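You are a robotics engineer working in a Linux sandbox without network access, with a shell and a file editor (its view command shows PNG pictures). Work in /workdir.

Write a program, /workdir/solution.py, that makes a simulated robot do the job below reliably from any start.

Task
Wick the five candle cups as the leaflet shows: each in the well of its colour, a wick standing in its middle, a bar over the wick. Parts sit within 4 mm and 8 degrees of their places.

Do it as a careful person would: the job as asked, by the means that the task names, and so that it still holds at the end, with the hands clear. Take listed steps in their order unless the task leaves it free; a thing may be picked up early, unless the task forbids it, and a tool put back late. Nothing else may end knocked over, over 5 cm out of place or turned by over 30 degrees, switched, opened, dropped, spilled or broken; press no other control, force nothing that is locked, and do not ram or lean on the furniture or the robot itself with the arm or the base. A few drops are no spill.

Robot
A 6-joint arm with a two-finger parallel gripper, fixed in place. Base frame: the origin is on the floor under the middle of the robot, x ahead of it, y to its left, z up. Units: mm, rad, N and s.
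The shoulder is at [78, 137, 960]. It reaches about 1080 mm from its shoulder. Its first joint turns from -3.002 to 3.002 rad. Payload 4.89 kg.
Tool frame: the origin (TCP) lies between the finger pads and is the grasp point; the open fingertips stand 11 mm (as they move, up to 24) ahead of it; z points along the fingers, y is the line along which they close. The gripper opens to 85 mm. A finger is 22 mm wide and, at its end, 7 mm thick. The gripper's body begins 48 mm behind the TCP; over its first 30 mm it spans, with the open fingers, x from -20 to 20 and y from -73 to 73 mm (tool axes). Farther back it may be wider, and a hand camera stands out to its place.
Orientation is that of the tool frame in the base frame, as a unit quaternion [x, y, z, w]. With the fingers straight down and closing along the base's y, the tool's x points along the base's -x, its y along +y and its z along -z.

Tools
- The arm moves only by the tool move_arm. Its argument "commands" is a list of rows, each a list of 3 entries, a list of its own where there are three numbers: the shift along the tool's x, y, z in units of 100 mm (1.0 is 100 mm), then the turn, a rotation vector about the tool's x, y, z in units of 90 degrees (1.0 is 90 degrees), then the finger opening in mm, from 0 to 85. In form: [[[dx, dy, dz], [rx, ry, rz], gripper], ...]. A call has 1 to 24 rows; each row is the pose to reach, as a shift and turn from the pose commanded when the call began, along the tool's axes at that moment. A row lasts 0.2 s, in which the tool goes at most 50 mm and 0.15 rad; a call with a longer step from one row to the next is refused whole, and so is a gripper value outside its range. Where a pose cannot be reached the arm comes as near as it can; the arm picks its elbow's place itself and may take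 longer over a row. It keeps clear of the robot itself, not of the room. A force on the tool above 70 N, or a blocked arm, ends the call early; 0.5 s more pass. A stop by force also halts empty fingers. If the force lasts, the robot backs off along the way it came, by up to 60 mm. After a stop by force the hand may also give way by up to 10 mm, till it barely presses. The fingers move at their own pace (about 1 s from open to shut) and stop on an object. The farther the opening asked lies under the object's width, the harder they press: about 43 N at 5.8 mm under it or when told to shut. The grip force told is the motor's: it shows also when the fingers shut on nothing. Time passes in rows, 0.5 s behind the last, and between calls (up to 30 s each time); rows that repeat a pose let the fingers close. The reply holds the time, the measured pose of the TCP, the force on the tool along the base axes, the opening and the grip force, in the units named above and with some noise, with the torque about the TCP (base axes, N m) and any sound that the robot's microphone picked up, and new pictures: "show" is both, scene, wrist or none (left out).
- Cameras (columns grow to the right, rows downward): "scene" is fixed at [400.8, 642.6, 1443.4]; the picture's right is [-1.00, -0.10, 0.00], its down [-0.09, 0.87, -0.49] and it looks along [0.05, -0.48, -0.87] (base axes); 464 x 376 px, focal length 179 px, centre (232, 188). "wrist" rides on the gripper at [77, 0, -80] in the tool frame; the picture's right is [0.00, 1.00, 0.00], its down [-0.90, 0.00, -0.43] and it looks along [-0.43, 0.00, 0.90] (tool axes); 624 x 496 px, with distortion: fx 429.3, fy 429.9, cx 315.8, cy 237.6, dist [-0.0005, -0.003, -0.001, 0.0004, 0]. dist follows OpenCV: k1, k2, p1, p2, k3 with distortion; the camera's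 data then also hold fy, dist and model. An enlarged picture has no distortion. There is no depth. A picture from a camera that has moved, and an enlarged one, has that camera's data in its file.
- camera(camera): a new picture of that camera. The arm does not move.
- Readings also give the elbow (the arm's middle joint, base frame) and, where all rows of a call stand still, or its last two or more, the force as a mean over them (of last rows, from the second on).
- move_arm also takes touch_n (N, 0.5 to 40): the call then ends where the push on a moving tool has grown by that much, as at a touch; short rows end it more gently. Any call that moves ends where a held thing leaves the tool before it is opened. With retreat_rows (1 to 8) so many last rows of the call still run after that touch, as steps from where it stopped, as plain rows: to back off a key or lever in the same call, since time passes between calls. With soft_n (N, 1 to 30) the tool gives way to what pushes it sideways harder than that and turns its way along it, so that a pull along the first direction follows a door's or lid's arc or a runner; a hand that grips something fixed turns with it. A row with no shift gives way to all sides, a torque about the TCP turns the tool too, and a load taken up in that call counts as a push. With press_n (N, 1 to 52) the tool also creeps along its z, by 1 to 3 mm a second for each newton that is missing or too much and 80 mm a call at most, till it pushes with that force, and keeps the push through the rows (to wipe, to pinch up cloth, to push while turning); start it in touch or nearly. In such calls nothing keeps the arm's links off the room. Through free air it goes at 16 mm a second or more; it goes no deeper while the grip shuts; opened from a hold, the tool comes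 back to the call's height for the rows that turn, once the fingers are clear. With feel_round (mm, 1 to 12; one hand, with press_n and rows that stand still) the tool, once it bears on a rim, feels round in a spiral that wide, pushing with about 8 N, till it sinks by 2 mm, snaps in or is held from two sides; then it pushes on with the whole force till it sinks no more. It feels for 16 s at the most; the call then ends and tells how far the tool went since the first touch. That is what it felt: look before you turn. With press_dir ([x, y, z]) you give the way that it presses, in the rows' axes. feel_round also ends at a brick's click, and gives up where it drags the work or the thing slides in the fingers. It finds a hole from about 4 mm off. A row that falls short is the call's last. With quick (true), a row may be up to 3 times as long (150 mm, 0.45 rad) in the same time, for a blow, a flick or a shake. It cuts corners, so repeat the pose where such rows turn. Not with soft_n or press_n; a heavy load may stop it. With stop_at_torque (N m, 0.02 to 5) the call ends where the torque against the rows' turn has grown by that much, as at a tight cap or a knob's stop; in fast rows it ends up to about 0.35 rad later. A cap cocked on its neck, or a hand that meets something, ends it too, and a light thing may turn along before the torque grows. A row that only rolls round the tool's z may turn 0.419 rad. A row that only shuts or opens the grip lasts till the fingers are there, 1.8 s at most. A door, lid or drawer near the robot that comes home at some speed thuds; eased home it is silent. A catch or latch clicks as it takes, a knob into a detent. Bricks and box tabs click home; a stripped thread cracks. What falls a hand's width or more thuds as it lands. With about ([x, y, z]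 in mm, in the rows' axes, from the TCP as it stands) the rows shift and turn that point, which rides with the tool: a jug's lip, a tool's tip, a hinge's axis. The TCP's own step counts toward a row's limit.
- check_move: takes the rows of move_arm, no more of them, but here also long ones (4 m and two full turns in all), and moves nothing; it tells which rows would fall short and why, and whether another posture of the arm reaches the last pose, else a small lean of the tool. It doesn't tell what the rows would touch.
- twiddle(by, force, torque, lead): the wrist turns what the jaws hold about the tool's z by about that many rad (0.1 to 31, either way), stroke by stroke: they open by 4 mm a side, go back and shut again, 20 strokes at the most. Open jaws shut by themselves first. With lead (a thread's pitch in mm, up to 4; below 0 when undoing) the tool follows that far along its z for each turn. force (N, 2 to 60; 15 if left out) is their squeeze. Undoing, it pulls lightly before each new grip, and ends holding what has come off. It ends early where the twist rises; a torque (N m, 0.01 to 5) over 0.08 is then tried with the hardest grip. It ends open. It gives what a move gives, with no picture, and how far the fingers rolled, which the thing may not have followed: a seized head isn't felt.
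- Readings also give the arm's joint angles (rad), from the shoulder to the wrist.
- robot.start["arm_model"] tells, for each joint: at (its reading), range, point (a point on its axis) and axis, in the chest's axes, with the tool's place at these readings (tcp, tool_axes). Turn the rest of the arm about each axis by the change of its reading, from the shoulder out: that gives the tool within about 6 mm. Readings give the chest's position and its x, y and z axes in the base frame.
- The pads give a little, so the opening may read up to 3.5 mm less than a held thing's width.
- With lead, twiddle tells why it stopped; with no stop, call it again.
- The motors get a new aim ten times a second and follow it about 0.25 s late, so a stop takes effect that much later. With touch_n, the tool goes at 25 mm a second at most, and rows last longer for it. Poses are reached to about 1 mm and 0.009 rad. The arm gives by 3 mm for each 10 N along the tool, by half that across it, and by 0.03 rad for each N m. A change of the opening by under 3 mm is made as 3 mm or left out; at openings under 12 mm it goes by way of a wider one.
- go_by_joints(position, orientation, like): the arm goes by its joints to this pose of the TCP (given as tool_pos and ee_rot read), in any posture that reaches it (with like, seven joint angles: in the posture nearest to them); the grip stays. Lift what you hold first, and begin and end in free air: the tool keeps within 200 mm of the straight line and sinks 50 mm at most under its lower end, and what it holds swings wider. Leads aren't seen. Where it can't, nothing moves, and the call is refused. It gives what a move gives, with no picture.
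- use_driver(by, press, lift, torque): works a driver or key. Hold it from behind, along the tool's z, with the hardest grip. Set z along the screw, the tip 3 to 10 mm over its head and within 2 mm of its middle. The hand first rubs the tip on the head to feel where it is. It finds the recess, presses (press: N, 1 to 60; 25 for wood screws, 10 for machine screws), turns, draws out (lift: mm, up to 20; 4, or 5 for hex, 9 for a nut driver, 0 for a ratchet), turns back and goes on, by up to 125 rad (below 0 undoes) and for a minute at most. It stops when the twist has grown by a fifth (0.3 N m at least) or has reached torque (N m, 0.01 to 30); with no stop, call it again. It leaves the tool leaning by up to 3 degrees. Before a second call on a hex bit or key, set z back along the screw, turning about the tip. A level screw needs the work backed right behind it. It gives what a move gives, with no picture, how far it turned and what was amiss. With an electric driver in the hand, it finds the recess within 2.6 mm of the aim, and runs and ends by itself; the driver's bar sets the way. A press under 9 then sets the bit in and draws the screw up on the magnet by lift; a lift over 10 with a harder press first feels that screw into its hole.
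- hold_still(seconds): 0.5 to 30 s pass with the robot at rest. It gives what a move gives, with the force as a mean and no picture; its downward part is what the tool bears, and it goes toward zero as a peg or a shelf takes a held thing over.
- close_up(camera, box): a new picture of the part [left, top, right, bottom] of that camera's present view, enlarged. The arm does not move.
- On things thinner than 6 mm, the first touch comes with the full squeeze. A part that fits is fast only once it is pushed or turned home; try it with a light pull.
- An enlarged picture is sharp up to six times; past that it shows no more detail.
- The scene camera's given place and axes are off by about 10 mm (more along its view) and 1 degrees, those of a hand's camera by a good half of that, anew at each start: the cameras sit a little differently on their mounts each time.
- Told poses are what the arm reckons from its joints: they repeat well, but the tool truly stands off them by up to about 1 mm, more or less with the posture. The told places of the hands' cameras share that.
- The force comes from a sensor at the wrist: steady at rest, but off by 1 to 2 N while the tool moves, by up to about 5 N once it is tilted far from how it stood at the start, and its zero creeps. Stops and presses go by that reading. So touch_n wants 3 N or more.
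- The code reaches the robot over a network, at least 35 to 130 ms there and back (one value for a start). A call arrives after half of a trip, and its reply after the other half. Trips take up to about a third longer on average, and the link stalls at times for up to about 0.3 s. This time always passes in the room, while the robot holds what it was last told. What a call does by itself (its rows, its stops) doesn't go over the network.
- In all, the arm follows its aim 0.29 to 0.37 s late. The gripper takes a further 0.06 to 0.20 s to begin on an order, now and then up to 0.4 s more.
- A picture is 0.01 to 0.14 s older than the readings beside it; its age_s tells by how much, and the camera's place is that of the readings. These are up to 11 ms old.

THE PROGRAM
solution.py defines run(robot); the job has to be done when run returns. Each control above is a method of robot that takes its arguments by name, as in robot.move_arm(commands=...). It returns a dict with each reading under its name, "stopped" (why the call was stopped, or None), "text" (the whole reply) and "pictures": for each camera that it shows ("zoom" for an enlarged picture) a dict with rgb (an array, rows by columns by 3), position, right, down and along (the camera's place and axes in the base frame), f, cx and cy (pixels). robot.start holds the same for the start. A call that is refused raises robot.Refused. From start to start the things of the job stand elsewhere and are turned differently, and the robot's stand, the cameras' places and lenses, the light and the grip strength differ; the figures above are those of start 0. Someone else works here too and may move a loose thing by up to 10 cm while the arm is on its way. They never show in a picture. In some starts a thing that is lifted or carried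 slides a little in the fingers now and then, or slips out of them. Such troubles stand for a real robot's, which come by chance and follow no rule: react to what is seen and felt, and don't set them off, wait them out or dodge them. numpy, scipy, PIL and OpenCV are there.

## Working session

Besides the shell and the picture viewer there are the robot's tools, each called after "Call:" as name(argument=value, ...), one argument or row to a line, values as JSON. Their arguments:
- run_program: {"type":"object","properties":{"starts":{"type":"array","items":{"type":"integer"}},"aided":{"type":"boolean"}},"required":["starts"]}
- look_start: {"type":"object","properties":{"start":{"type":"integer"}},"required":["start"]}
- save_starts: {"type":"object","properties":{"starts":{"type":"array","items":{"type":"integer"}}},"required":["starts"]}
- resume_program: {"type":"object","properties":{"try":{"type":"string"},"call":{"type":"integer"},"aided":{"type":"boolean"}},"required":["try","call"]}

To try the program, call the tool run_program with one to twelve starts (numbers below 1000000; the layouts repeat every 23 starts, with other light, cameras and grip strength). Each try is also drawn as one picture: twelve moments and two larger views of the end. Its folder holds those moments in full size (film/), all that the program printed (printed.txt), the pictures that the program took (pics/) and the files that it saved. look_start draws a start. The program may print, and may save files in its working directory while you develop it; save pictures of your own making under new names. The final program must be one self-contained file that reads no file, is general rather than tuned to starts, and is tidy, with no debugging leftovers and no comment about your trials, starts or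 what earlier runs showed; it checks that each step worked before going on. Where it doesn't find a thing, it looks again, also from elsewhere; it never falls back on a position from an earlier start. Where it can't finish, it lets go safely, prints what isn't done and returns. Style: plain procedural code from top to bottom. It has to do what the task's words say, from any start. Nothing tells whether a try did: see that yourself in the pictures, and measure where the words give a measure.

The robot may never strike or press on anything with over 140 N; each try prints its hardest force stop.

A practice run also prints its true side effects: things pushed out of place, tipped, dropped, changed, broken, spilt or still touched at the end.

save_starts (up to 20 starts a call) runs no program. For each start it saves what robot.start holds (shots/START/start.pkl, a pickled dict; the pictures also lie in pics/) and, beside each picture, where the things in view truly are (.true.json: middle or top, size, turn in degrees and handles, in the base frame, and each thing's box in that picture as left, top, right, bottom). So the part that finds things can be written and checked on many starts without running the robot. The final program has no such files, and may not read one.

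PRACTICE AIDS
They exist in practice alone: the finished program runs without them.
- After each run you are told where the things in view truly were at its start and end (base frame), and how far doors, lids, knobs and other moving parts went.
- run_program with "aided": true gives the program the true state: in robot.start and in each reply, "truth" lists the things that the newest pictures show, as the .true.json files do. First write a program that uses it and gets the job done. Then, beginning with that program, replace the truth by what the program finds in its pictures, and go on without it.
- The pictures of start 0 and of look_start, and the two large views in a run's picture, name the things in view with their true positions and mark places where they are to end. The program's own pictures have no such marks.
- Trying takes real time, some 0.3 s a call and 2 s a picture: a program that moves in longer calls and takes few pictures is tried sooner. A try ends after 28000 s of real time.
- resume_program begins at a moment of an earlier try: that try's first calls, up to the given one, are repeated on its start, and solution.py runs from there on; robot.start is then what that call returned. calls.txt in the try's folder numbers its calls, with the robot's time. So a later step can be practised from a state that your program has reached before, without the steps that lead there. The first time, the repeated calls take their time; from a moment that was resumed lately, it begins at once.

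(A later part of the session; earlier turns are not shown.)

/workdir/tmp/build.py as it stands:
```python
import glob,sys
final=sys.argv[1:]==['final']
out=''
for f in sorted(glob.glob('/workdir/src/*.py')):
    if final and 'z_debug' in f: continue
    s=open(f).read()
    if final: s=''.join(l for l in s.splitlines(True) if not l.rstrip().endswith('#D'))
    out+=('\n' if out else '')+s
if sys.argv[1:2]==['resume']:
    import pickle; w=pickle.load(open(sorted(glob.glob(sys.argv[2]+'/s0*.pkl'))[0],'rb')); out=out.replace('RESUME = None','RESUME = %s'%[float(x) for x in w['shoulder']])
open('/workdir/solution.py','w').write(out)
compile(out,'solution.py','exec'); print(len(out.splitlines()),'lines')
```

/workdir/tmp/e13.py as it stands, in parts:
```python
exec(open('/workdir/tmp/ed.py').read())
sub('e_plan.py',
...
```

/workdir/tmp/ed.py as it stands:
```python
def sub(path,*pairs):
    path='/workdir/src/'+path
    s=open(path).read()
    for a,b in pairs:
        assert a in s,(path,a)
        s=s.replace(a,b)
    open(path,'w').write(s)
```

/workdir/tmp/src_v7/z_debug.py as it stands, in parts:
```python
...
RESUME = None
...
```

```bash
cd /workdir; grep -v ' stock \|parts:\|in cup\|   well\|mouth vote' runs/025_start135/log.txt | cut -c1-170 | head -30; cat src/z_debug.py | head -80; python tmp/mc.py cup 40 3
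```

```text
  16    47s jig [405.5 683.  774.2] -0.0687201699187358 board [405.3 584.2 749.2] -0.08648096427896695 mount [-0.4  1.7  1.2] leaflet [ -0.5 162.8  -3.8]
  16    47s pick cup [ 44.3 418.6 772.1] tilt 16 -> well 0 0 cost 2 grip 52/70 lean 3 askew [0. 0. 0.]
  17    82s     pick cup mark 0.79 d [0.3 0.3 0.1] rot [ 0.2 -0.   0. ] 
  20    88s   grip missed -0.0 gap 51.3 force 26 None
  21    88s STOP stopped in row 6: the held thing left the tool; the commanded pose is now the measured one [65.9, 450.0, 917.5] 44.4
  21    90s TROUBLE [ 66.4 449.2 917.4] stopped in row 6: the held thing left the tool; the commanded pose is now the measured one
  27   104s TROUBLE [-32.7 361.9 953.1] no way to hold a cup
  31   112s pick cup [126.5 521.9 776.7] tilt 0 -> well 1 1 cost 0 grip 52/70 lean 0 askew [0. 0. 0.]
  32   115s     pick cup mark 0.84 d [0.1 0.1 0. ] rot [0. 0. 0.] 
  35   120s   grip missed 0.1 gap 52.0 force 35 None
  36   124s     hold cup mark 0.78 d [ 0.   0.3 -1.4] rot [ 0.2  0.3 -0. ] 
  36   124s     jig jig mark 0.91 d [0.1 0.  0. ] rot [-0.  0.  0.] 
  38   127s   put missed -0.6 off [-0.4  0.2] force [-1.0, -0.8, 3.8] None
  41   132s     left cup mark 0.81 d [-0.6 -0.3  0. ] rot [ 0.  0. -0.] 
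  41   132s pick cup [ 46.1 638.8 776.7] tilt 0 -> well 2 2 cost 0 grip 52/70 lean 0 askew [0. 0. 0.]
  42   135s     pick cup mark 0.71 d [ 0.5 -0.7  0. ] rot [0. 0. 0.] 
  45   140s   grip missed -0.2 gap 52.0 force 35 None
  46   144s     hold cup mark 0.73 d [ 0.4  0.4 -1.5] rot [0.2 0.2 0. ] 
  46   144s     jig jig mark 0.93 d [-0.1 -0.  -0. ] rot [-0.  0.  0.] 
  48   147s   put missed -0.7 off [-0.6  0.4] force [-2.1, -2.3, 3.6] None
  51   153s     left cup mark 0.71 d [-0.9 -0.5  0. ] rot [0. 0. 0.] 
  51   153s pick cup [ 45.4 543.  776.7] tilt 0 -> well 3 3 cost 0 grip 52/70 lean 0 askew [0. 0. 0.]
  52   156s     pick cup mark 0.82 d [0.3 0.2 0. ] rot [0. 0. 0.] 
  55   161s   grip missed -0.0 gap 50.8 force 26 None
  56   165s     hold cup mark 0.70 d [ 0.5  0.4 -1.5] rot [0.2 0.1 0. ] 
  56   165s     jig jig mark 0.94 d [ 0.2 -0.1  0. ] rot [-0. -0.  0.] 
  58   169s   put missed -0.5 off [0.  0.3] force [0.1, -2.0, 4.4] None
  61   174s     left cup mark 0.76 d [0.1 0.2 0. ] rot [0. 0. 0.] 
  61   174s pick cup [380.3 512.8 776.7] tilt 0 -> well 4 4 cost 0 grip 52/70 lean 0 askew [0. 0. 0.]
  62   177s     pick cup mark 0.79 d [0.2 0.1 0. ] rot [0. 0. 0.] 

import pickle, time
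np.set_printoptions(precision=1, suppress=True, linewidth=200)
CAP = 1250
RESUME = None
DBG = Record(world=None, n=0, file=None, calls=0)
NAMES = {'cup': 'candle cup', 'wick': 'tabbed wick', 'bar': 'centring bar', 'jig': 'pouring jig'}
def short(s): return None if s is None else s[:40]
def log(*a, quiet=False):
    if DBG.world is None: return
    print('%4d %5.0fs' % (DBG.calls, DBG.world.reply['t']), *a, file=DBG.file, flush=True)
DROPS = dict(cup=2, wick=2, bar=2)
def staged(world, f, k):
    rows = k['commands']
    if not hasattr(DBG, 'rng'):
        DBG.rng = np.random.default_rng(int(abs(world.reply['tool_pos'][0] * 1000 + world.reply['tool_pos'][1] * 10 + world.shoulder[1] * 7777))); DBG.left = dict(DROPS)
    fresh = world.held and getattr(DBG, 'hold', None) is not world.in_hand and getattr(DBG, 'part', None) is not world.held
    if world.held and 'touch_n' not in k and len(rows) > 8 and fresh:
        DBG.part = world.held
        if DBG.left[world.held.kind] and DBG.rng.random() < 0.5:
            DBG.left[world.held.kind] -= 1
            n = int(DBG.rng.integers(3, 7) if DBG.rng.random() < 0.7 else DBG.rng.integers(3, len(rows) - 1))
            rows = rows[:n] + [[a, b, min(85, world.hold.width + 14)] for a, b, _ in rows[n:n + 2]]
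            r = dict(f(commands=rows)); r['stopped'] = 'staged in row %d: the held thing left the tool' % n
            return r
    return f(**k)
def dbg_start(robot):
    if 'arm_model' in robot.start: return robot.start
    start = dict(robot.camera(camera='wrist')); start['arm_model'] = dict(point=[RESUME]); start['chest position'] = np.zeros(3)
    return start
def dbg_begin(world):
    DBG.world = world; DBG.file = open('log.txt', 'w'); robot = world.robot
    class Counting:
        def __getattr__(self, name):
            f = getattr(robot, name)
            if name in ('start', 'Refused'): return f
            def g(*a, **k):
                DBG.calls += 1
                if world.reply['t'] > CAP: log('CAP'); raise SystemError('cap')
                r = staged(world, f, k) if name == 'move_arm' and 'truth' in world.reply else f(*a, **k)
                if r.get('stopped') and 'as much as was asked' not in r['stopped']: log('STOP', r['stopped'], r['tool_pos'], r['finger_gap'])
                if 'out of reach' in r['text']: log('SHORT', [l for l in r['text'].splitlines() if 'out of reach' in l][0][40:], r['tool_pos'])
                return r
            return g
    world.robot = Counting()
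def truth_err(world, kind, pose):
    T = [t for t in world.reply.get('truth') or [] if t['name'] == NAMES[kind]]
    if not T: return ''
    t = min(T, key=lambda t: norm(pose[:3, 3] - t['centre']))
    return 'vs truth %s tilt %.0f/%s' % (pose[:3, 3] - t['centre'], angle(pose[:3, 2], Z), t.get('tilt'))
def picture_of(view, items):
    im = np.uint8(np.clip(view.rgb, 0, 255))[:, :, ::-1].copy(); im[view.free == 0] = im[view.free == 0] // 4 * 3
    for kind, pose, colour in items:
        for u in drawn(view, kind, pose)[1]:
            if abs(u).max() < 2000: cv2.circle(im, tuple(np.int32(u * 16)), 12, colour, -1, cv2.LINE_AA, 4)
    return im
def keep(view):
    d = dict(vars(view)); d['rgb'] = cv2.imencode('.png', DBG.world.reply['pictures']['wrist']['rgb'])[1]; d['pic'] = {k: v for k, v in DBG.world.reply['pictures']['wrist'].items() if k != 'rgb'}; d['mount'] = DBG.world.mount; d['free'] = cv2.imencode('.png', view.free)[1]; d['spread'] = {}; d['place'] = DBG.world.camera_place; d.pop('tensor'); return d
def dbg(world, name, view, kind, pose, mark, before):
    ch = twist_of(inv(before) @ pose)
    log('   ', name, kind, 'mark %.2f' % mark, 'd', pose[:3, 3] - before[:3, 3], 'rot', np.degrees(ch[3:]), truth_err(world, kind, pose))
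    cv2.imwrite('d%04d_%s_%s.jpg' % (DBG.calls, name, kind), picture_of(view, [(kind, pose, (0, 0, 255))]))
    pickle.dump(dict(view=keep(view), kind=kind, pose=pose, before=before, truth=world.reply.get('truth'), jig=world.jig), open('d%04d_%s_%s.pkl' % (DBG.calls, name, kind), 'wb'))
def dbg_stock(world, views):
    log('parts:', ' '.join('%s%s(%d,%d,%d t%d %.2f)' % (p.kind[0], '' if p.colour is None else p.colour, *p.pose[:3, 3], angle(p.pose[:3, 2], Z), p.mark) for p in world.parts))
    ims = [picture_of(v, [(p.kind, p.pose, (0, 0, 255)) for p in world.parts]) for v in views]
    while len(ims) % 3: ims.append(0 * ims[0])
    cv2.imwrite('d%04d_stock.jpg' % DBG.calls, np.vstack([np.hstack(ims[k:k + 3]) for k in range(0, len(ims), 3)]))
    dbg_state(world)
def dbg_state(world):
    pickle.dump({k: v for k, v in vars(world).items() if k not in ('robot', 'reply')}, open('s%04d.pkl' % DBG.calls, 'wb'))
def dbg_end(world):
    log('END undone', undone(world), 'cpu %.0f' % time.process_time(), 'MB', __import__('resource').getrusage(0).ru_maxrss // 1024); print('end t=%.0f' % world.reply['t'], 'undone', undone(world))
cup fails 0 of 40 steps [ 0 22 17  1] time [0.3 0.6 0.8]
```

Call:
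run_program(
  starts=[135,138,139,140,141,142,143,144,145,146,147,148],
)

```text
start 135: the program ran to its end; ended at 551 s after 222 calls; force stops 0; side effects: none; picture: runs/026_start135/film.png
truly, at the start (base frame, mm): pouring jig middle [405.0, 684.0, 762.0], turned 0.0 degrees; candle cup middle [44.0, 420.0, 773.0], turned -130.0 degrees; tabbed wick middle [572.0, 378.0, 746.0], turned -4.0 degrees; centring bar middle [655.0, 570.0, 763.0], turned 0.0 degrees; candle cup middle [126.0, 523.0, 776.0], turned -173.0 degrees; tabbed wick middle [645.0, 457.0, 789.0], turned 0.0 degrees; centring bar middle [755.0, 570.0, 763.0], turned 0.0 degrees; candle cup middle [46.0, 639.0, 776.0], turned -100.0 degrees; tabbed wick middle [705.0, 457.0, 789.0], turned 0.0 degrees; centring bar middle [685.0, 607.0, 761.0], turned 17.0 degrees; candle cup middle [45.0, 544.0, 776.0], turned 121.0 degrees; tabbed wick middle [615.0, 512.0, 789.0], turned 0.0 degrees; centring bar middle [795.0, 683.0, 760.0], turned -14.0 degrees; candle cup middle [380.0, 514.0, 776.0], turned -59.0 degrees; tabbed wick middle [675.0, 512.0, 789.0], turned 0.0 degrees; centring bar middle [717.0, 690.0, 755.0], turned 91.0 degrees
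truly, at the end (base frame, mm): pouring jig middle [405.0, 684.0, 762.0], turned 0.0 degrees; candle cup middle [261.0, 691.0, 790.0], turned -130.0 degrees; tabbed wick middle [550.0, 692.0, 809.0], turned -87.0 degrees; centring bar middle [261.0, 691.0, 820.0], turned 90.0 degrees; candle cup middle [333.0, 692.0, 790.0], turned 136.0 degrees; tabbed wick middle [405.0, 692.0, 809.0], turned 20.0 degrees; centring bar middle [405.0, 692.0, 820.0], turned 90.0 degrees; candle cup middle [405.0, 692.0, 790.0], turned -159.0 degrees; tabbed wick middle [476.0, 693.0, 809.0], turned 31.0 degrees; centring bar middle [333.0, 691.0, 820.0], turned -89.0 degrees; candle cup middle [476.0, 692.0, 790.0], turned 64.0 degrees; tabbed wick middle [262.0, 692.0, 809.0], turned 30.0 degrees; centring bar middle [551.0, 693.0, 820.0], turned 89.0 degrees; candle cup middle [550.0, 692.0, 790.0], turned -79.0 degrees; tabbed wick middle [333.0, 692.0, 809.0], turned 30.0 degrees; centring bar middle [477.0, 692.0, 820.0], turned 90.0 degrees
Looking again: stopped in row 6: the held thing left the tool; the commanded pose is now the measured one
Looking again: stopped in row 6: the held thing left the tool; the commanded pose is now the measured one
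end t=551 undone []

start 138: the program ran to its end; ended at 479 s after 199 calls; force stops 0; side effects: none; picture: runs/026_start138/film.png
truly, at the start (base frame, mm): pouring jig middle [405.0, 684.0, 762.0], turned 0.0 degrees; candle cup middle [72.0, 578.0, 776.0], turned -108.0 degrees; tabbed wick middle [518.0, 384.0, 780.0], turned 133.0 degrees; centring bar middle [654.0, 581.0, 763.0], turned 0.0 degrees; candle cup middle [94.0, 417.0, 773.0], turned -155.0 degrees; tabbed wick middle [645.0, 457.0, 789.0], turned 0.0 degrees; candle cup middle [210.0, 570.0, 776.0], turned 0.0 degrees; centring bar middle [639.0, 709.0, 755.0], turned 5.0 degrees; candle cup middle [318.0, 415.0, 772.0], turned 144.0 degrees; tabbed wick middle [604.0, 503.0, 789.0], turned -145.0 degrees; candle cup middle [449.0, 454.0, 776.0], turned -80.0 degrees; tabbed wick middle [675.0, 512.0, 789.0], turned 0.0 degrees; centring bar middle [655.0, 670.0, 763.0], turned 0.0 degrees; candle board middle [405.0, 585.0, 750.0], turned 0.0 degrees; candle leaflet middle [405.0, 845.0, 873.0], turned 0.0 degrees
truly, at the end (base frame, mm): pouring jig middle [405.0, 684.0, 762.0], turned 0.0 degrees; candle cup middle [261.0, 691.0, 790.0], turned -119.0 degrees; centring bar middle [333.0, 692.0, 820.0], turned 90.0 degrees; candle cup middle [333.0, 692.0, 790.0], turned 164.0 degrees; tabbed wick middle [404.0, 692.0, 809.0], turned 20.0 degrees; centring bar middle [476.0, 691.0, 820.0], turned 90.0 degrees; candle cup middle [405.0, 691.0, 790.0], turned -40.0 degrees; tabbed wick middle [476.0, 692.0, 809.0], turned 27.0 degrees; centring bar middle [405.0, 692.0, 820.0], turned -90.0 degrees; candle cup middle [476.0, 692.0, 790.0], turned 123.0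 degrees; tabbed wick middle [261.0, 692.0, 809.0], turned -114.0 degrees; centring bar middle [550.0, 693.0, 820.0], turned -90.0 degrees; candle cup middle [549.0, 692.0, 790.0], turned -99.0 degrees; tabbed wick middle [332.0, 692.0, 809.0], turned 30.0 degrees; centring bar middle [261.0, 691.0, 820.0], turned -90.0 degrees; candle leaflet middle [405.0, 845.0, 873.0], turned 0.0 degrees
truly, parts that move: small shipping carton left bottom flap turns from 90 (shut) to 0 (open) degrees: 0 at the start, 0 to 0 on the way, 0 at the end; small shipping carton front bottom flap turns from 90 (shut) to 0 (open) degrees: 0 at the start, 0 to 0 on the way, 0 at the end; small shipping carton back bottom flap turns from 90 (shut) to 0 (open) degrees: 0 at the start, 0 to 0 on the way, 0 at the end
Looking again: the fingers didn't close on a bar
end t=478 undone []

start 139: the program ran to its end; ended at 434 s after 184 calls; force stops 0; side effects: none; picture: runs/026_start139/film.png
truly, at the start (base frame, mm): pouring jig middle [301.0, 719.0, 762.0], turned -179.0 degrees; candle cup middle [221.0, 555.0, 776.0], turned 161.0 degrees; centring bar middle [536.0, 611.0, 763.0], turned 28.0 degrees; candle cup middle [-10.0, 526.0, 776.0], turned 90.0 degrees; centring bar middle [675.0, 626.0, 763.0], turned 24.0 degrees; candle cup middle [22.0, 636.0, 776.0], turned 46.0 degrees; centring bar middle [636.0, 753.0, 755.0], turned -8.0 degrees; candle cup middle [-64.0, 644.0, 776.0], turned -156.0 degrees; centring bar middle [635.0, 686.0, 763.0], turned 176.0 degrees; candle cup middle [331.0, 521.0, 776.0], turned 52.0 degrees; centring bar middle [563.0, 757.0, 755.0], turned 71.0 degrees
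truly, at the end (base frame, mm): pouring jig middle [301.0, 719.0, 762.0], turned -179.0 degrees; candle cup middle [445.0, 714.0, 790.0], turned 121.0 degrees; tabbed wick middle [445.0, 714.0, 809.0], turned 12.0 degrees; centring bar middle [157.0, 708.0, 820.0], turned 91.0 degrees; candle cup middle [373.0, 713.0, 790.0], turned 31.0 degrees; tabbed wick middle [301.0, 712.0, 809.0], turned 4.0 degrees; centring bar middle [373.0, 713.0, 820.0], turned 91.0 degrees; candle cup middle [301.0, 711.0, 790.0], turned -12.0 degrees; tabbed wick middle [373.0, 714.0, 809.0], turned 31.0 degrees; centring bar middle [445.0, 713.0, 820.0], turned 91.0 degrees; candle cup middle [230.0, 710.0, 790.0], turned -145.0 degrees; tabbed wick middle [157.0, 709.0, 809.0], turned 30.0 degrees; centring bar middle [302.0, 712.0, 820.0], turned 90.0 degrees; candle cup middle [157.0, 709.0, 790.0], turned 73.0 degrees; tabbed wick middle [229.0, 710.0, 809.0], turned 30.0 degrees; centring bar middle [230.0, 710.0, 820.0], turned 91.0 degrees
end t=434 undone []

start 140: the program ran to its end; ended at 437 s after 187 calls; force stops 0; side effects: none; picture: runs/026_start140/film.png
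truly, at the start (base frame, mm): pouring jig middle [208.0, 723.0, 762.0], turned 0.0 degrees; candle cup middle [-128.0, 659.0, 776.0], turned 52.0 degrees; tabbed wick middle [421.0, 442.0, 780.0], turned -171.0 degrees; centring bar middle [458.0, 610.0, 763.0], turned 0.0 degrees; candle cup middle [249.0, 527.0, 776.0], turned 41.0 degrees; tabbed wick middle [438.0, 499.0, 789.0], turned 64.0 degrees; centring bar middle [558.0, 611.0, 763.0], turned 0.0 degrees; candle cup middle [39.0, 614.0, 776.0], turned -146.0 degrees; tabbed wick middle [509.0, 497.0, 789.0], turned 0.0 degrees; centring bar middle [458.0, 660.0, 763.0], turned 0.0 degrees; candle cup middle [18.0, 503.0, 776.0], turned -31.0 degrees; tabbed wick middle [419.0, 552.0, 789.0], turned 0.0 degrees; centring bar middle [540.0, 742.0, 755.0], turned -21.0 degrees; candle cup middle [-164.0, 554.0, 776.0], turned -72.0 degrees; tabbed wick middle [479.0, 552.0, 789.0], turned 0.0 degrees; centring bar middle [469.0, 761.0, 752.0], turned -112.0 degrees
truly, at the end (base frame, mm): pouring jig middle [208.0, 723.0, 762.0], turned 0.0 degrees; candle cup middle [64.0, 730.0, 790.0], turned 42.0 degrees; centring bar middle [136.0, 730.0, 820.0], turned 90.0 degrees; candle cup middle [135.0, 730.0, 790.0], turned 82.0 degrees; tabbed wick middle [208.0, 731.0, 809.0], turned 94.0 degrees; centring bar middle [208.0, 730.0, 820.0], turned 90.0 degrees; candle cup middle [208.0, 731.0, 790.0], turned -126.0 degrees; tabbed wick middle [280.0, 732.0, 809.0], turned 20.0 degrees; centring bar middle [64.0, 730.0, 820.0], turned 90.0 degrees; candle cup middle [280.0, 731.0, 790.0], turned -12.0 degrees; tabbed wick middle [64.0, 730.0, 809.0], turned 40.0 degrees; centring bar middle [351.0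, 731.0, 820.0], turned -90.0 degrees; candle cup middle [351.0, 731.0, 790.0], turned -152.0 degrees; tabbed wick middle [135.0, 731.0, 809.0], turned 30.0 degrees; centring bar middle [280.0, 731.0, 820.0], turned -90.0 degrees; candle leaflet middle [196.0, 902.0, 873.0], turned 0.0 degrees
end t=437 undone []

start 141: the program ran to its end; ended at 468 s after 195 calls; force stops 0; side effects: none; picture: runs/026_start141/film.png
truly, at the start (base frame, mm): pouring jig middle [205.0, 684.0, 762.0], turned 0.0 degrees; candle cup middle [-23.0, 447.0, 776.0], turned 81.0 degrees; centring bar middle [428.0, 585.0, 761.0], turned 48.0 degrees; candle cup middle [-61.0, 572.0, 776.0], turned -63.0 degrees; centring bar middle [555.0, 570.0, 763.0], turned 0.0 degrees; candle cup middle [-169.0, 564.0, 776.0], turned 39.0 degrees; tabbed wick middle [533.0, 456.0, 789.0], turned 147.0 degrees; centring bar middle [490.0, 735.0, 752.0], turned -145.0 degrees; candle cup middle [-137.0, 476.0, 776.0], turned -119.0 degrees; tabbed wick middle [415.0, 512.0, 789.0], turned 0.0 degrees; centring bar middle [555.0, 608.0, 763.0], turned -165.0 degrees; candle cup middle [173.0, 475.0, 776.0], turned 165.0 degrees; tabbed wick middle [475.0, 512.0, 789.0], turned 0.0 degrees; centring bar middle [455.0, 670.0, 763.0], turned 0.0 degrees
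truly, at the end (base frame, mm): pouring jig middle [205.0, 684.0, 762.0], turned 0.0 degrees; candle cup middle [62.0, 691.0, 790.0], turned 81.0 degrees; tabbed wick middle [348.0, 692.0, 809.0], turned -167.0 degrees; centring bar middle [134.0, 692.0, 820.0], turned 90.0 degrees; candle cup middle [133.0, 691.0, 790.0], turned -53.0 degrees; tabbed wick middle [205.0, 693.0, 809.0], turned 30.0 degrees; centring bar middle [278.0, 692.0, 820.0], turned 90.0 degrees; candle cup middle [205.0, 692.0, 790.0], turned 34.0 degrees; tabbed wick middle [277.0, 692.0, 809.0], turned 176.0 degrees; centring bar middle [349.0, 692.0, 820.0], turned 90.0 degrees; candle cup middle [277.0, 691.0, 790.0], turned -120.0 degrees; tabbed wick middle [61.0, 691.0, 809.0], turned 40.0 degrees; centring bar middle [206.0, 693.0, 820.0], turned -89.0 degrees; candle cup middle [348.0, 692.0, 790.0], turned 125.0 degrees; tabbed wick middle [133.0, 692.0, 809.0], turned 30.0 degrees; centring bar middle [62.0, 691.0, 820.0], turned 90.0 degrees
end t=468 undone []

start 142: the program ran to its end; ended at 452 s after 185 calls; force stops 0; side effects: none; picture: runs/026_start142/film.png
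truly, at the start (base frame, mm): pouring jig middle [186.0, 674.0, 762.0], turned 0.0 degrees; candle cup middle [-80.0, 467.0, 776.0], turned 3.0 degrees; tabbed wick middle [345.0, 433.0, 789.0], turned -43.0 degrees; centring bar middle [436.0, 560.0, 763.0], turned 0.0 degrees; candle cup middle [-192.0, 429.0, 776.0], turned 125.0 degrees; tabbed wick middle [426.0, 447.0, 789.0], turned 0.0 degrees; centring bar middle [536.0, 560.0, 763.0], turned 0.0 degrees; candle cup middle [218.0, 445.0, 776.0], turned 172.0 degrees; tabbed wick middle [486.0, 447.0, 789.0], turned 0.0 degrees; centring bar middle [436.0, 610.0, 763.0], turned 0.0 degrees; candle cup middle [-180.0, 606.0, 776.0], turned -104.0 degrees; tabbed wick middle [396.0, 502.0, 789.0], turned 0.0 degrees; centring bar middle [573.0, 673.0, 755.0], turned 100.0 degrees; candle cup middle [-9.0, 563.0, 776.0], turned 129.0 degrees; tabbed wick middle [456.0, 502.0, 789.0], turned 0.0 degrees; centring bar middle [498.0, 713.0, 755.0], turned -147.0 degrees
truly, at the end (base frame, mm): pouring jig middle [186.0, 674.0, 762.0], turned 0.0 degrees; candle cup middle [43.0, 683.0, 790.0], turned -7.0 degrees; tabbed wick middle [114.0, 683.0, 809.0], turned -11.0 degrees; centring bar middle [114.0, 682.0, 820.0], turned 89.0 degrees; candle cup middle [114.0, 683.0, 790.0], turned 124.0 degrees; tabbed wick middle [257.0, 683.0, 809.0], turned 19.0 degrees; centring bar middle [186.0, 684.0, 820.0], turned 89.0 degrees; candle cup middle [186.0, 683.0, 790.0], turned -139.0 degrees; tabbed wick middle [329.0, 683.0, 809.0], turned 30.0 degrees; centring bar middle [42.0, 683.0, 820.0], turned 89.0 degrees; candle cup middle [257.0, 682.0, 790.0], turned -104.0 degrees; tabbed wick middle [42.0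, 683.0, 809.0], turned 40.0 degrees; centring bar middle [329.0, 682.0, 820.0], turned 90.0 degrees; candle cup middle [329.0, 682.0, 790.0], turned 68.0 degrees; tabbed wick middle [186.0, 683.0, 809.0], turned 30.0 degrees; centring bar middle [257.0, 682.0, 820.0], turned -90.0 degrees
end t=452 undone []

start 143: the program ran to its end; ended at 474 s after 197 calls; force stops 0; side effects: none; picture: runs/026_start143/film.png
truly, at the start (base frame, mm): pouring jig middle [205.0, 684.0, 762.0], turned 0.0 degrees; candle cup middle [-47.0, 563.0, 776.0], turned -170.0 degrees; centring bar middle [455.0, 570.0, 763.0], turned 0.0 degrees; candle cup middle [-179.0, 518.0, 776.0], turned 143.0 degrees; tabbed wick middle [445.0, 457.0, 789.0], turned 0.0 degrees; centring bar middle [555.0, 570.0, 763.0], turned 0.0 degrees; candle cup middle [8.0, 441.0, 776.0], turned 106.0 degrees; tabbed wick middle [505.0, 457.0, 789.0], turned 0.0 degrees; centring bar middle [455.0, 620.0, 763.0], turned 0.0 degrees; candle cup middle [-160.0, 423.0, 774.0], turned -165.0 degrees; centring bar middle [624.0, 636.0, 752.0], turned -33.0 degrees; candle cup middle [158.0, 490.0, 776.0], turned 77.0 degrees; tabbed wick middle [475.0, 512.0, 789.0], turned 0.0 degrees; centring bar middle [487.0, 681.0, 761.0], turned 153.0 degrees
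truly, at the end (base frame, mm): pouring jig middle [205.0, 684.0, 762.0], turned 0.0 degrees; candle cup middle [61.0, 693.0, 790.0], turned -179.0 degrees; centring bar middle [133.0, 692.0, 820.0], turned 90.0 degrees; candle cup middle [133.0, 692.0, 790.0], turned 133.0 degrees; tabbed wick middle [205.0, 692.0, 809.0], turned 29.0 degrees; centring bar middle [276.0, 692.0, 820.0], turned 90.0 degrees; candle cup middle [205.0, 692.0, 790.0], turned 126.0 degrees; tabbed wick middle [277.0, 692.0, 809.0], turned 30.0 degrees; centring bar middle [61.0, 693.0, 820.0], turned 90.0 degrees; candle cup middle [277.0, 692.0, 790.0], turned 155.0 degrees; tabbed wick middle [60.0, 693.0, 809.0], turned 40.0 degrees; centring bar middle [348.0, 692.0, 820.0], turned -90.0 degrees; candle cup middle [348.0, 692.0, 790.0], turned 36.0 degrees; tabbed wick middle [133.0, 693.0, 809.0], turned 29.0 degrees; centring bar middle [205.0, 693.0, 820.0], turned 90.0 degrees; candle leaflet middle [228.0, 848.0, 873.0], turned 0.0 degrees
end t=474 undone []

start 144: the program ran to its end; ended at 540 s after 219 calls; force stops 0; side effects: none; picture: runs/026_start144/film.png
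truly, at the start (base frame, mm): pouring jig middle [205.0, 684.0, 762.0], turned 0.0 degrees; candle cup middle [-107.0, 520.0, 776.0], turned 86.0 degrees; tabbed wick middle [335.0, 337.0, 780.0], turned -160.0 degrees; centring bar middle [455.0, 570.0, 763.0], turned 0.0 degrees; candle cup middle [109.0, 418.0, 773.0], turned 152.0 degrees; tabbed wick middle [445.0, 457.0, 789.0], turned 0.0 degrees; centring bar middle [555.0, 570.0, 763.0], turned 0.0 degrees; candle cup middle [245.0, 469.0, 776.0], turned 173.0 degrees; tabbed wick middle [505.0, 457.0, 789.0], turned 0.0 degrees; centring bar middle [455.0, 620.0, 763.0], turned 0.0 degrees; candle cup middle [-177.0, 522.0, 776.0], turned 1.0 degrees; tabbed wick middle [415.0, 512.0, 789.0], turned 0.0 degrees; centring bar middle [616.0, 663.0, 755.0], turned -59.0 degrees; candle cup middle [126.0, 550.0, 776.0], turned 120.0 degrees; tabbed wick middle [475.0, 512.0, 789.0], turned 0.0 degrees; centring bar middle [495.0, 689.0, 757.0], turned -53.0 degrees
truly, at the end (base frame, mm): pouring jig middle [205.0, 684.0, 762.0], turned 0.0 degrees; candle cup middle [62.0, 691.0, 790.0], turned 65.0 degrees; centring bar middle [133.0, 692.0, 820.0], turned 90.0 degrees; candle cup middle [133.0, 692.0, 790.0], turned -159.0 degrees; tabbed wick middle [206.0, 692.0, 809.0], turned 28.0 degrees; centring bar middle [206.0, 691.0, 820.0], turned 90.0 degrees; candle cup middle [206.0, 692.0, 790.0], turned -137.0 degrees; tabbed wick middle [278.0, 692.0, 809.0], turned 6.0 degrees; centring bar middle [62.0, 691.0, 820.0], turned 90.0 degrees; candle cup middle [278.0, 692.0, 790.0], turned -9.0 degrees; tabbed wick middle [61.0, 692.0, 809.0], turned 37.0 degrees; centring bar middle [278.0, 692.0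, 820.0], turned -90.0 degrees; candle cup middle [349.0, 692.0, 790.0], turned 65.0 degrees; tabbed wick middle [133.0, 693.0, 809.0], turned 29.0 degrees; centring bar middle [351.0, 693.0, 820.0], turned 90.0 degrees; candle leaflet middle [205.0, 845.0, 873.0], turned 0.0 degrees
truly, parts that move: small shipping carton left bottom flap turns from 90 (shut) to 0 (open) degrees: 0 at the start, 0 to 0 on the way, 0 at the end; small shipping carton back bottom flap turns from 90 (shut) to 0 (open) degrees: 0 at the start, 0 to 0 on the way, 0 at the end
Looking again: stopped in row 5: the held thing left the tool; the commanded pose is now the measured one
Looking again: stopped in row 5: the held thing left the tool; the commanded pose is now the measured one
end t=540 undone []

start 145: the program ran to its end; ended at 502 s after 209 calls; force stops 0; side effects: none; picture: runs/026_start145/film.png
truly, at the start (base frame, mm): pouring jig middle [355.0, 684.0, 762.0], turned 0.0 degrees; candle cup middle [46.0, 613.0, 776.0], turned 3.0 degrees; tabbed wick middle [476.0, 378.0, 746.0], turned 23.0 degrees; centring bar middle [605.0, 570.0, 763.0], turned 0.0 degrees; candle cup middle [280.0, 480.0, 776.0], turned -27.0 degrees; tabbed wick middle [595.0, 457.0, 789.0], turned 0.0 degrees; centring bar middle [705.0, 570.0, 763.0], turned 0.0 degrees; candle cup middle [214.0, 582.0, 776.0], turned 95.0 degrees; tabbed wick middle [655.0, 457.0, 789.0], turned 0.0 degrees; centring bar middle [646.0, 745.0, 751.0], turned -63.0 degrees; candle cup middle [33.0, 463.0, 776.0], turned -60.0 degrees; tabbed wick middle [565.0, 512.0, 789.0], turned 0.0 degrees; centring bar middle [728.0, 717.0, 755.0], turned -170.0 degrees; candle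 cup middle [134.0, 444.0, 776.0], turned 98.0 degrees; tabbed wick middle [625.0, 512.0, 789.0], turned 0.0 degrees; centring bar middle [630.0, 623.0, 762.0], turned -10.0 degrees
truly, at the end (base frame, mm): pouring jig middle [355.0, 684.0, 762.0], turned 0.0 degrees; candle cup middle [212.0, 691.0, 790.0], turned -7.0 degrees; centring bar middle [212.0, 691.0, 820.0], turned 90.0 degrees; candle cup middle [283.0, 692.0, 790.0], turned 23.0 degrees; tabbed wick middle [355.0, 692.0, 809.0], turned 30.0 degrees; centring bar middle [284.0, 692.0, 820.0], turned 90.0 degrees; candle cup middle [356.0, 691.0, 790.0], turned 54.0 degrees; tabbed wick middle [427.0, 693.0, 809.0], turned 20.0 degrees; centring bar middle [355.0, 692.0, 820.0], turned -90.0 degrees; candle cup middle [427.0, 693.0, 790.0], turned -120.0 degrees; tabbed wick middle [211.0, 692.0, 809.0], turned 39.0 degrees; centring bar middle [427.0, 694.0, 820.0], turned -90.0 degrees; candle cup middle [499.0, 691.0, 790.0], turned 58.0 degrees; tabbed wick middle [284.0, 692.0, 809.0], turned 30.0 degrees; centring bar middle [500.0, 692.0, 820.0], turned 90.0 degrees; candle leaflet middle [355.0, 845.0, 873.0], turned 0.0 degrees
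end t=501 undone []

start 146: the program ran to its end; ended at 453 s after 189 calls; force stops 0; side effects: none; picture: runs/026_start146/film.png
truly, at the start (base frame, mm): pouring jig middle [305.0, 684.0, 762.0], turned 0.0 degrees; candle cup middle [-60.0, 554.0, 776.0], turned -97.0 degrees; tabbed wick middle [384.0, 409.0, 780.0], turned 151.0 degrees; centring bar middle [555.0, 570.0, 763.0], turned 0.0 degrees; candle cup middle [133.0, 558.0, 776.0], turned -132.0 degrees; tabbed wick middle [532.0, 472.0, 789.0], turned 80.0 degrees; centring bar middle [655.0, 570.0, 763.0], turned 0.0 degrees; candle cup middle [273.0, 521.0, 776.0], turned 146.0 degrees; tabbed wick middle [632.0, 450.0, 789.0], turned 134.0 degrees; centring bar middle [555.0, 620.0, 763.0], turned 0.0 degrees; candle cup middle [15.0, 485.0, 776.0], turned 0.0 degrees; tabbed wick middle [515.0, 512.0, 789.0], turned 0.0 degrees; centring bar middle [655.0, 620.0, 763.0], turned 0.0 degrees; candle cup middle [43.0, 566.0, 776.0], turned 126.0 degrees; tabbed wick middle [560.0, 531.0, 789.0], turned 111.0 degrees; centring bar middle [644.0, 739.0, 751.0], turned 157.0 degrees
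truly, at the end (base frame, mm): pouring jig middle [305.0, 684.0, 762.0], turned 0.0 degrees; candle cup middle [161.0, 691.0, 790.0], turned -117.0 degrees; tabbed wick middle [377.0, 693.0, 809.0], turned 169.0 degrees; centring bar middle [233.0, 691.0, 820.0], turned 90.0 degrees; candle cup middle [233.0, 692.0, 790.0], turned -101.0 degrees; tabbed wick middle [305.0, 692.0, 809.0], turned 109.0 degrees; centring bar middle [377.0, 692.0, 820.0], turned 90.0 degrees; candle cup middle [305.0, 692.0, 790.0], turned 117.0 degrees; centring bar middle [161.0, 692.0, 820.0], turned 90.0 degrees; candle cup middle [377.0, 692.0, 790.0], turned -60.0 degrees; tabbed wick middle [161.0, 692.0, 809.0], turned 30.0 degrees; centring bar middle [305.0, 692.0, 820.0], turned 90.0 degrees; candle cup middle [449.0, 691.0, 790.0], turned 65.0 degrees; tabbed wick middle [233.0, 692.0, 809.0], turned 150.0 degrees; centring bar middle [450.0, 692.0, 820.0], turned 90.0 degrees; candle leaflet middle [305.0, 845.0, 873.0], turned 0.0 degrees
end t=453 undone []

start 147: the program ran to its end; ended at 473 s after 200 calls; force stops 0; side effects: none; picture: runs/026_start147/film.png
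truly, at the start (base frame, mm): pouring jig middle [205.0, 684.0, 762.0], turned 0.0 degrees; candle cup middle [-9.0, 568.0, 776.0], turned 88.0 degrees; tabbed wick middle [376.0, 374.0, 780.0], turned 42.0 degrees; centring bar middle [455.0, 570.0, 763.0], turned 0.0 degrees; candle cup middle [142.0, 485.0, 776.0], turned -156.0 degrees; tabbed wick middle [445.0, 457.0, 789.0], turned 0.0 degrees; centring bar middle [555.0, 570.0, 763.0], turned 0.0 degrees; candle cup middle [-102.0, 437.0, 776.0], turned 81.0 degrees; tabbed wick middle [531.0, 451.0, 789.0], turned -20.0 degrees; centring bar middle [455.0, 620.0, 763.0], turned 0.0 degrees; candle cup middle [-5.0, 471.0, 776.0], turned -145.0 degrees; tabbed wick middle [415.0, 512.0, 789.0], turned 0.0 degrees; centring bar middle [582.0, 711.0, 757.0], turned 116.0 degrees; candle cup middle [-147.0, 598.0, 776.0], turned -78.0 degrees; tabbed wick middle [475.0, 512.0, 789.0], turned 0.0 degrees; centring bar middle [465.0, 733.0, 755.0], turned -12.0 degrees
truly, at the end (base frame, mm): pouring jig middle [205.0, 684.0, 762.0], turned 0.0 degrees; candle cup middle [61.0, 692.0, 790.0], turned 88.0 degrees; centring bar middle [134.0, 692.0, 820.0], turned 90.0 degrees; candle cup middle [133.0, 692.0, 790.0], turned -119.0 degrees; tabbed wick middle [205.0, 692.0, 809.0], turned 29.0 degrees; centring bar middle [277.0, 692.0, 820.0], turned 90.0 degrees; candle cup middle [205.0, 692.0, 790.0], turned 87.0 degrees; tabbed wick middle [277.0, 693.0, 809.0], turned 11.0 degrees; centring bar middle [61.0, 693.0, 820.0], turned 90.0 degrees; candle cup middle [277.0, 692.0, 790.0], turned -125.0 degrees; tabbed wick middle [61.0, 693.0, 809.0], turned 40.0 degrees; centring bar middle [348.0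, 693.0, 820.0], turned -90.0 degrees; candle cup middle [348.0, 693.0, 790.0], turned -146.0 degrees; tabbed wick middle [133.0, 693.0, 809.0], turned 30.0 degrees; centring bar middle [206.0, 692.0, 820.0], turned -91.0 degrees; candle leaflet middle [205.0, 845.0, 873.0], turned 0.0 degrees
end t=473 undone []

start 148: the program ran to its end; ended at 463 s after 203 calls; force stops 0; side effects: none; picture: runs/026_start148/film.png
truly, at the start (base frame, mm): pouring jig middle [355.0, 734.0, 762.0], turned 0.0 degrees; candle cup middle [4.0, 622.0, 776.0], turned 171.0 degrees; tabbed wick middle [512.0, 494.0, 789.0], turned 57.0 degrees; centring bar middle [605.0, 620.0, 763.0], turned 0.0 degrees; candle cup middle [359.0, 567.0, 776.0], turned -60.0 degrees; tabbed wick middle [595.0, 507.0, 789.0], turned 0.0 degrees; centring bar middle [705.0, 620.0, 763.0], turned 0.0 degrees; candle cup middle [278.0, 557.0, 776.0], turned 75.0 degrees; tabbed wick middle [655.0, 507.0, 789.0], turned 0.0 degrees; centring bar middle [678.0, 793.0, 751.0], turned 114.0 degrees; candle cup middle [42.0, 516.0, 776.0], turned -154.0 degrees; tabbed wick middle [565.0, 562.0, 789.0], turned 0.0 degrees; centring bar middle [758.0, 753.0, 755.0], turned -147.0 degrees; candle cup middle [149.0, 496.0, 776.0], turned 72.0 degrees; tabbed wick middle [625.0, 562.0, 789.0], turned 0.0 degrees; centring bar middle [637.0, 696.0, 761.0], turned -28.0 degrees
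truly, at the end (base frame, mm): pouring jig middle [355.0, 734.0, 762.0], turned 0.0 degrees; candle cup middle [212.0, 743.0, 790.0], turned 170.0 degrees; tabbed wick middle [283.0, 742.0, 809.0], turned 85.0 degrees; centring bar middle [212.0, 743.0, 820.0], turned 90.0 degrees; candle cup middle [283.0, 741.0, 790.0], turned -1.0 degrees; tabbed wick middle [426.0, 743.0, 809.0], turned 60.0 degrees; centring bar middle [498.0, 742.0, 820.0], turned 90.0 degrees; candle cup middle [355.0, 742.0, 790.0], turned 45.0 degrees; centring bar middle [354.0, 742.0, 820.0], turned 90.0 degrees; candle cup middle [426.0, 743.0, 790.0], turned 146.0 degrees; tabbed wick middle [211.0, 744.0, 809.0], turned 30.0 degrees; centring bar middle [426.0, 743.0, 820.0], turned -90.0 degrees; candle cup middle [498.0, 741.0, 790.0], turned 32.0 degrees; tabbed wick middle [355.0, 743.0, 809.0], turned 30.0 degrees; centring bar middle [282.0, 742.0, 820.0], turned -91.0 degrees; candle leaflet middle [355.0, 895.0, 873.0], turned 0.0 degrees
Looking again: a cup isn't where it was
end t=463 undone []
```

```bash
cd /workdir; ls runs/026_start135/film | head -20; grep -v ' stock \|parts:\|in cup\|   well\|mouth vote' runs/026_start135/log.txt | cut -c1-170 | sed -n 1,22p; grep -h "TROUBLE\|SHORT\|STOP" runs/026_start*/log.txt | cut -c1-160
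```

```text
00_0s.png
01_27s.png
02_44s.png
03_100s.png
04_131s.png
05_156s.png
06_195s.png
07_231s.png
08_286s.png
09_360s.png
10_442s.png
11_551s.png
  16    47s jig [405.4 682.9 774.2] -0.06715380094641415 board [405.2 584.2 749.2] -0.0898222542038593 mount [-0.5  1.7  1.2] leaflet [ -0.5 162.7  -3.9]
  16    47s pick cup [ 44.2 418.6 772.2] tilt 16 -> well 0 0 cost 2 grip 52/70 lean 3 askew [0. 0. 0.]
  17    82s     pick cup mark 0.82 d [0.3 0.3 0. ] rot [ 0.4 -0.1 -0. ] 
  20    88s   grip missed 0.6 gap 51.3 force 26 None
  21    92s     hold cup mark 0.80 d [-0.1  0.2  0.3] rot [ 0.2 -0.3  0. ] 
  21    92s     jig jig mark 0.96 d [ 0.1  0.4 -0. ] rot [-0. -0.  0.] 
  23    95s   put missed -0.2 off [ 0.1 -0.7] force [-0.4, -1.1, 0.6] stopped in row 2: the force on the tool 
  26   100s     left cup mark 0.79 d [ 0.3 -1.   0. ] rot [ 0.1 -0.1 -0. ] 
  26   100s pick cup [126.2 522.  776.7] tilt 0 -> well 1 1 cost 0 grip 52/70 lean 0 askew [0. 0. 0.]
  27   103s     pick cup mark 0.84 d [0.1 0.1 0. ] rot [0. 0. 0.] 
  30   108s   grip missed -0.2 gap 52.0 force 35 None
  31   111s     hold cup mark 0.73 d [ 0.2  0.3 -1.7] rot [ 0.4 -0.1  0. ] 
  31   111s     jig jig mark 0.91 d [0.2 0.3 0. ] rot [-0.  0.  0.] 
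  33   115s   put missed -0.5 off [0.1 0.2] force [0.6, 0.3, 0.5] stopped in row 2: the force on the tool 
  36   120s     left cup mark 0.80 d [ 0.  -0.1  0. ] rot [0.1 0.  0. ] 
  36   120s pick cup [ 46.1 638.2 776.7] tilt 0 -> well 2 2 cost 0 grip 52/70 lean 0 askew [0. 0. 0.]
  37   123s     pick cup mark 0.71 d [0.4 0.1 0. ] rot [0. 0. 0.] 
  40   128s   grip missed 0.3 gap 52.0 force 34 None
  41   128s STOP stopped in row 6: the held thing left the tool; the commanded pose is now the measured one [90.5, 645.9, 914.4] 45.3
  41   129s TROUBLE [ 90.7 644.8 914.1] stopped in row 6: the held thing left the tool; the commanded pose is now the measured one
  46   140s pick cup [ 52.5 640.6 776.7] tilt 0 -> well 2 2 cost 0 grip 52/70 lean 0 askew [0. 0. 0.]
  47   144s     pick cup mark 0.69 d [0.4 0.2 0. ] rot [0. 0. 0.] 
  41   128s STOP stopped in row 6: the held thing left the tool; the commanded pose is now the measured one [90.5, 645.9, 914.4] 45.3
  41   129s TROUBLE [ 90.7 644.8 914.1] stopped in row 6: the held thing left the tool; the commanded pose is now the measured one
 168   414s STOP stopped in row 6: the held thing left the tool; the commanded pose is now the measured one [623.9, 628.6, 895.9] 9.2
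 168   416s TROUBLE [624.1 627.5 895.5] stopped in row 6: the held thing left the tool; the commanded pose is now the measured one
 157   370s STOP stopped in row 1: the held thing left the tool; the commanded pose is now the measured one [652.6, 705.9, 788.3] 9.8
 158   374s TROUBLE [653.7 705.6 786.7] the fingers didn't close on a bar
  61   171s STOP stopped in row 5: the held thing left the tool; the commanded pose is now the measured one [131.6, 553.2, 913.7] 44.8
  61   173s TROUBLE [131.1 553.3 913.8] stopped in row 5: the held thing left the tool; the commanded pose is now the measured one
 119   299s STOP stopped in row 5: the held thing left the tool; the commanded pose is now the measured one [502.8, 459.9, 951.0] 0.0
 119   300s TROUBLE [502.3 459.5 951. ] stopped in row 5: the held thing left the tool; the commanded pose is now the measured one
  17    78s TROUBLE [  3.9 620.5 836.3] a cup isn't where it was
```

View /workdir/runs/026_start144/film.png

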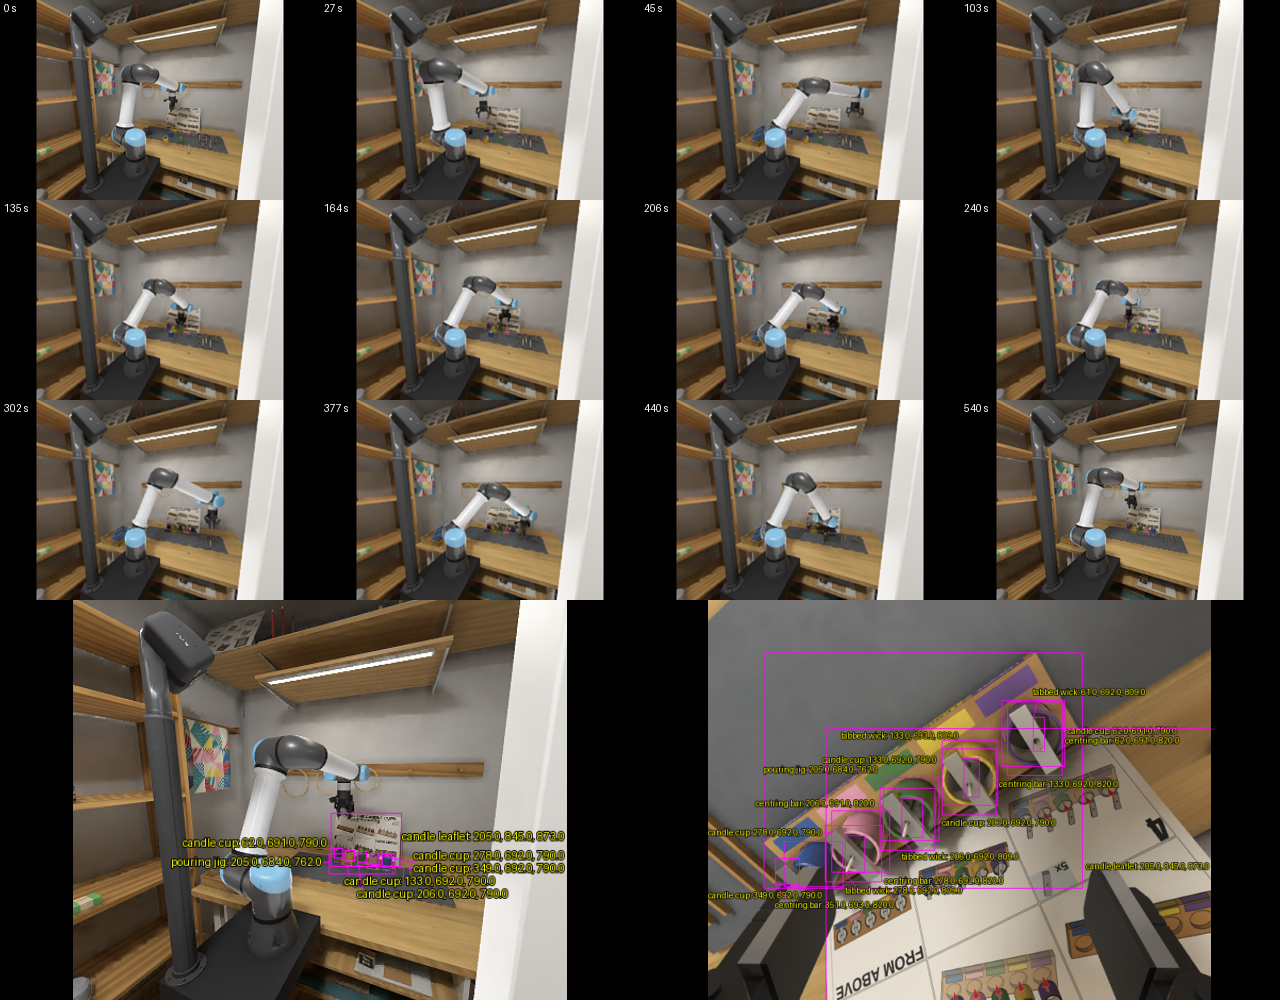

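```bash
cd /workdir; python tmp/build.py resume runs/025_start135
```

```text
1933 lines
```

Call:
resume_program(
  try="025_start135",
  call=23,
)

```text
start 135: the program crashed; ended at 92 s after 0 calls; force stops 0; side effects: none; picture: runs/027_start135/film.png
truly, at the start (base frame, mm): pouring jig middle [405.0, 684.0, 762.0], turned 0.0 degrees; candle cup middle [44.0, 420.0, 773.0], turned -130.0 degrees; tabbed wick middle [572.0, 378.0, 746.0], turned -4.0 degrees; centring bar middle [655.0, 570.0, 763.0], turned 0.0 degrees; candle cup middle [126.0, 523.0, 776.0], turned -173.0 degrees; tabbed wick middle [645.0, 457.0, 789.0], turned 0.0 degrees; centring bar middle [755.0, 570.0, 763.0], turned 0.0 degrees; candle cup middle [46.0, 639.0, 776.0], turned -100.0 degrees; tabbed wick middle [705.0, 457.0, 789.0], turned 0.0 degrees; centring bar middle [685.0, 607.0, 761.0], turned 17.0 degrees; candle cup middle [45.0, 544.0, 776.0], turned 121.0 degrees; tabbed wick middle [615.0, 512.0, 789.0], turned 0.0 degrees; centring bar middle [795.0, 683.0, 760.0], turned -14.0 degrees; candle cup middle [380.0, 514.0, 776.0], turned -59.0 degrees; tabbed wick middle [675.0, 512.0, 789.0], turned 0.0 degrees; centring bar middle [717.0, 690.0, 755.0], turned 91.0 degrees
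truly, at the end (base frame, mm): pouring jig middle [405.0, 684.0, 762.0], turned 0.0 degrees; candle cup middle [-33.0, 361.0, 765.0], turned -12.0 degrees; tabbed wick middle [572.0, 378.0, 746.0], turned -4.0 degrees; centring bar middle [655.0, 570.0, 763.0], turned 0.0 degrees; candle cup middle [126.0, 523.0, 776.0], turned -173.0 degrees; tabbed wick middle [645.0, 457.0, 789.0], turned 0.0 degrees; centring bar middle [755.0, 570.0, 763.0], turned 0.0 degrees; candle cup middle [46.0, 639.0, 776.0], turned -100.0 degrees; tabbed wick middle [705.0, 457.0, 789.0], turned 0.0 degrees; centring bar middle [685.0, 607.0, 761.0], turned 17.0 degrees; candle cup middle [45.0, 544.0, 776.0], turned 121.0 degrees; tabbed wick middle [615.0, 512.0, 789.0], turned 0.0 degrees; centring bar middle [795.0, 683.0, 760.0], turned -14.0 degrees; candle cup middle [380.0, 514.0, 776.0], turned -59.0 degrees; tabbed wick middle [675.0, 512.0, 789.0], turned 0.0 degrees; centring bar middle [717.0, 690.0, 755.0], turned 91.0 degrees
Traceback (most recent call last):
  File "solution.py", line 1843, in run
    world = Record(robot=robot, shoulder=shoulder, camera_place=told_place(start), mount=np.eye(4),
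                                                                ~~~~~~~~~~^^^^^^^
  File "solution.py", line 285, in told_place
    np.subtract(reply["pictures"]["wrist"]["position"], reply["tool_pos"]))
                ~~~~~~~~~~~~~~~~~^^^^^^^^^
KeyError: 'wrist'
```

```bash
cd /workdir; python - <<'E'
exec(open('/workdir/tmp/ed.py').read())
sub('z_debug.py',("    if 'arm_model' in robot.start: return robot.start\n","    if RESUME is None: return robot.start\n"))
E
python tmp/build.py resume runs/025_start135; grep -n "^RESUME" solution.py
```

```text
1933 lines
1865:RESUME = [60.0, 0.0, 959.9]
```

Call:
resume_program(
  try="025_start135",
  call=23,
)

```text
start 135: the program crashed; ended at 92 s after 1 calls; force stops 0; side effects: none; picture: runs/028_start135/film.png
truly, at the start (base frame, mm): pouring jig middle [405.0, 684.0, 762.0], turned 0.0 degrees; candle cup middle [44.0, 420.0, 773.0], turned -130.0 degrees; tabbed wick middle [572.0, 378.0, 746.0], turned -4.0 degrees; centring bar middle [655.0, 570.0, 763.0], turned 0.0 degrees; candle cup middle [126.0, 523.0, 776.0], turned -173.0 degrees; tabbed wick middle [645.0, 457.0, 789.0], turned 0.0 degrees; centring bar middle [755.0, 570.0, 763.0], turned 0.0 degrees; candle cup middle [46.0, 639.0, 776.0], turned -100.0 degrees; tabbed wick middle [705.0, 457.0, 789.0], turned 0.0 degrees; centring bar middle [685.0, 607.0, 761.0], turned 17.0 degrees; candle cup middle [45.0, 544.0, 776.0], turned 121.0 degrees; tabbed wick middle [615.0, 512.0, 789.0], turned 0.0 degrees; centring bar middle [795.0, 683.0, 760.0], turned -14.0 degrees; candle cup middle [380.0, 514.0, 776.0], turned -59.0 degrees; tabbed wick middle [675.0, 512.0, 789.0], turned 0.0 degrees; centring bar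 middle [717.0, 690.0, 755.0], turned 91.0 degrees
truly, at the end (base frame, mm): pouring jig middle [405.0, 684.0, 762.0], turned 0.0 degrees; candle cup middle [-33.0, 361.0, 765.0], turned -12.0 degrees; tabbed wick middle [572.0, 378.0, 746.0], turned -4.0 degrees; centring bar middle [655.0, 570.0, 763.0], turned 0.0 degrees; candle cup middle [126.0, 523.0, 776.0], turned -173.0 degrees; tabbed wick middle [645.0, 457.0, 789.0], turned 0.0 degrees; centring bar middle [755.0, 570.0, 763.0], turned 0.0 degrees; candle cup middle [46.0, 639.0, 776.0], turned -100.0 degrees; tabbed wick middle [705.0, 457.0, 789.0], turned 0.0 degrees; centring bar middle [685.0, 607.0, 761.0], turned 17.0 degrees; candle cup middle [45.0, 544.0, 776.0], turned 121.0 degrees; tabbed wick middle [615.0, 512.0, 789.0], turned 0.0 degrees; centring bar middle [795.0, 683.0, 760.0], turned -14.0 degrees; candle cup middle [380.0, 514.0, 776.0], turned -59.0 degrees; tabbed wick middle [675.0, 512.0, 789.0], turned 0.0 degrees; centring bar middle [717.0, 690.0, 755.0], turned 91.0 degrees
Traceback (most recent call last):
  File "solution.py", line 1843, in run
    world = Record(robot=robot, shoulder=shoulder, camera_place=told_place(start), mount=np.eye(4),
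                                                                ~~~~~~~~~~^^^^^^^
  File "solution.py", line 284, in told_place
    place = Rotation.from_quat(reply["ee_rot"]).inv().apply(
                               ~~~~~^^^^^^^^^^
KeyError: 'ee_rot'
```

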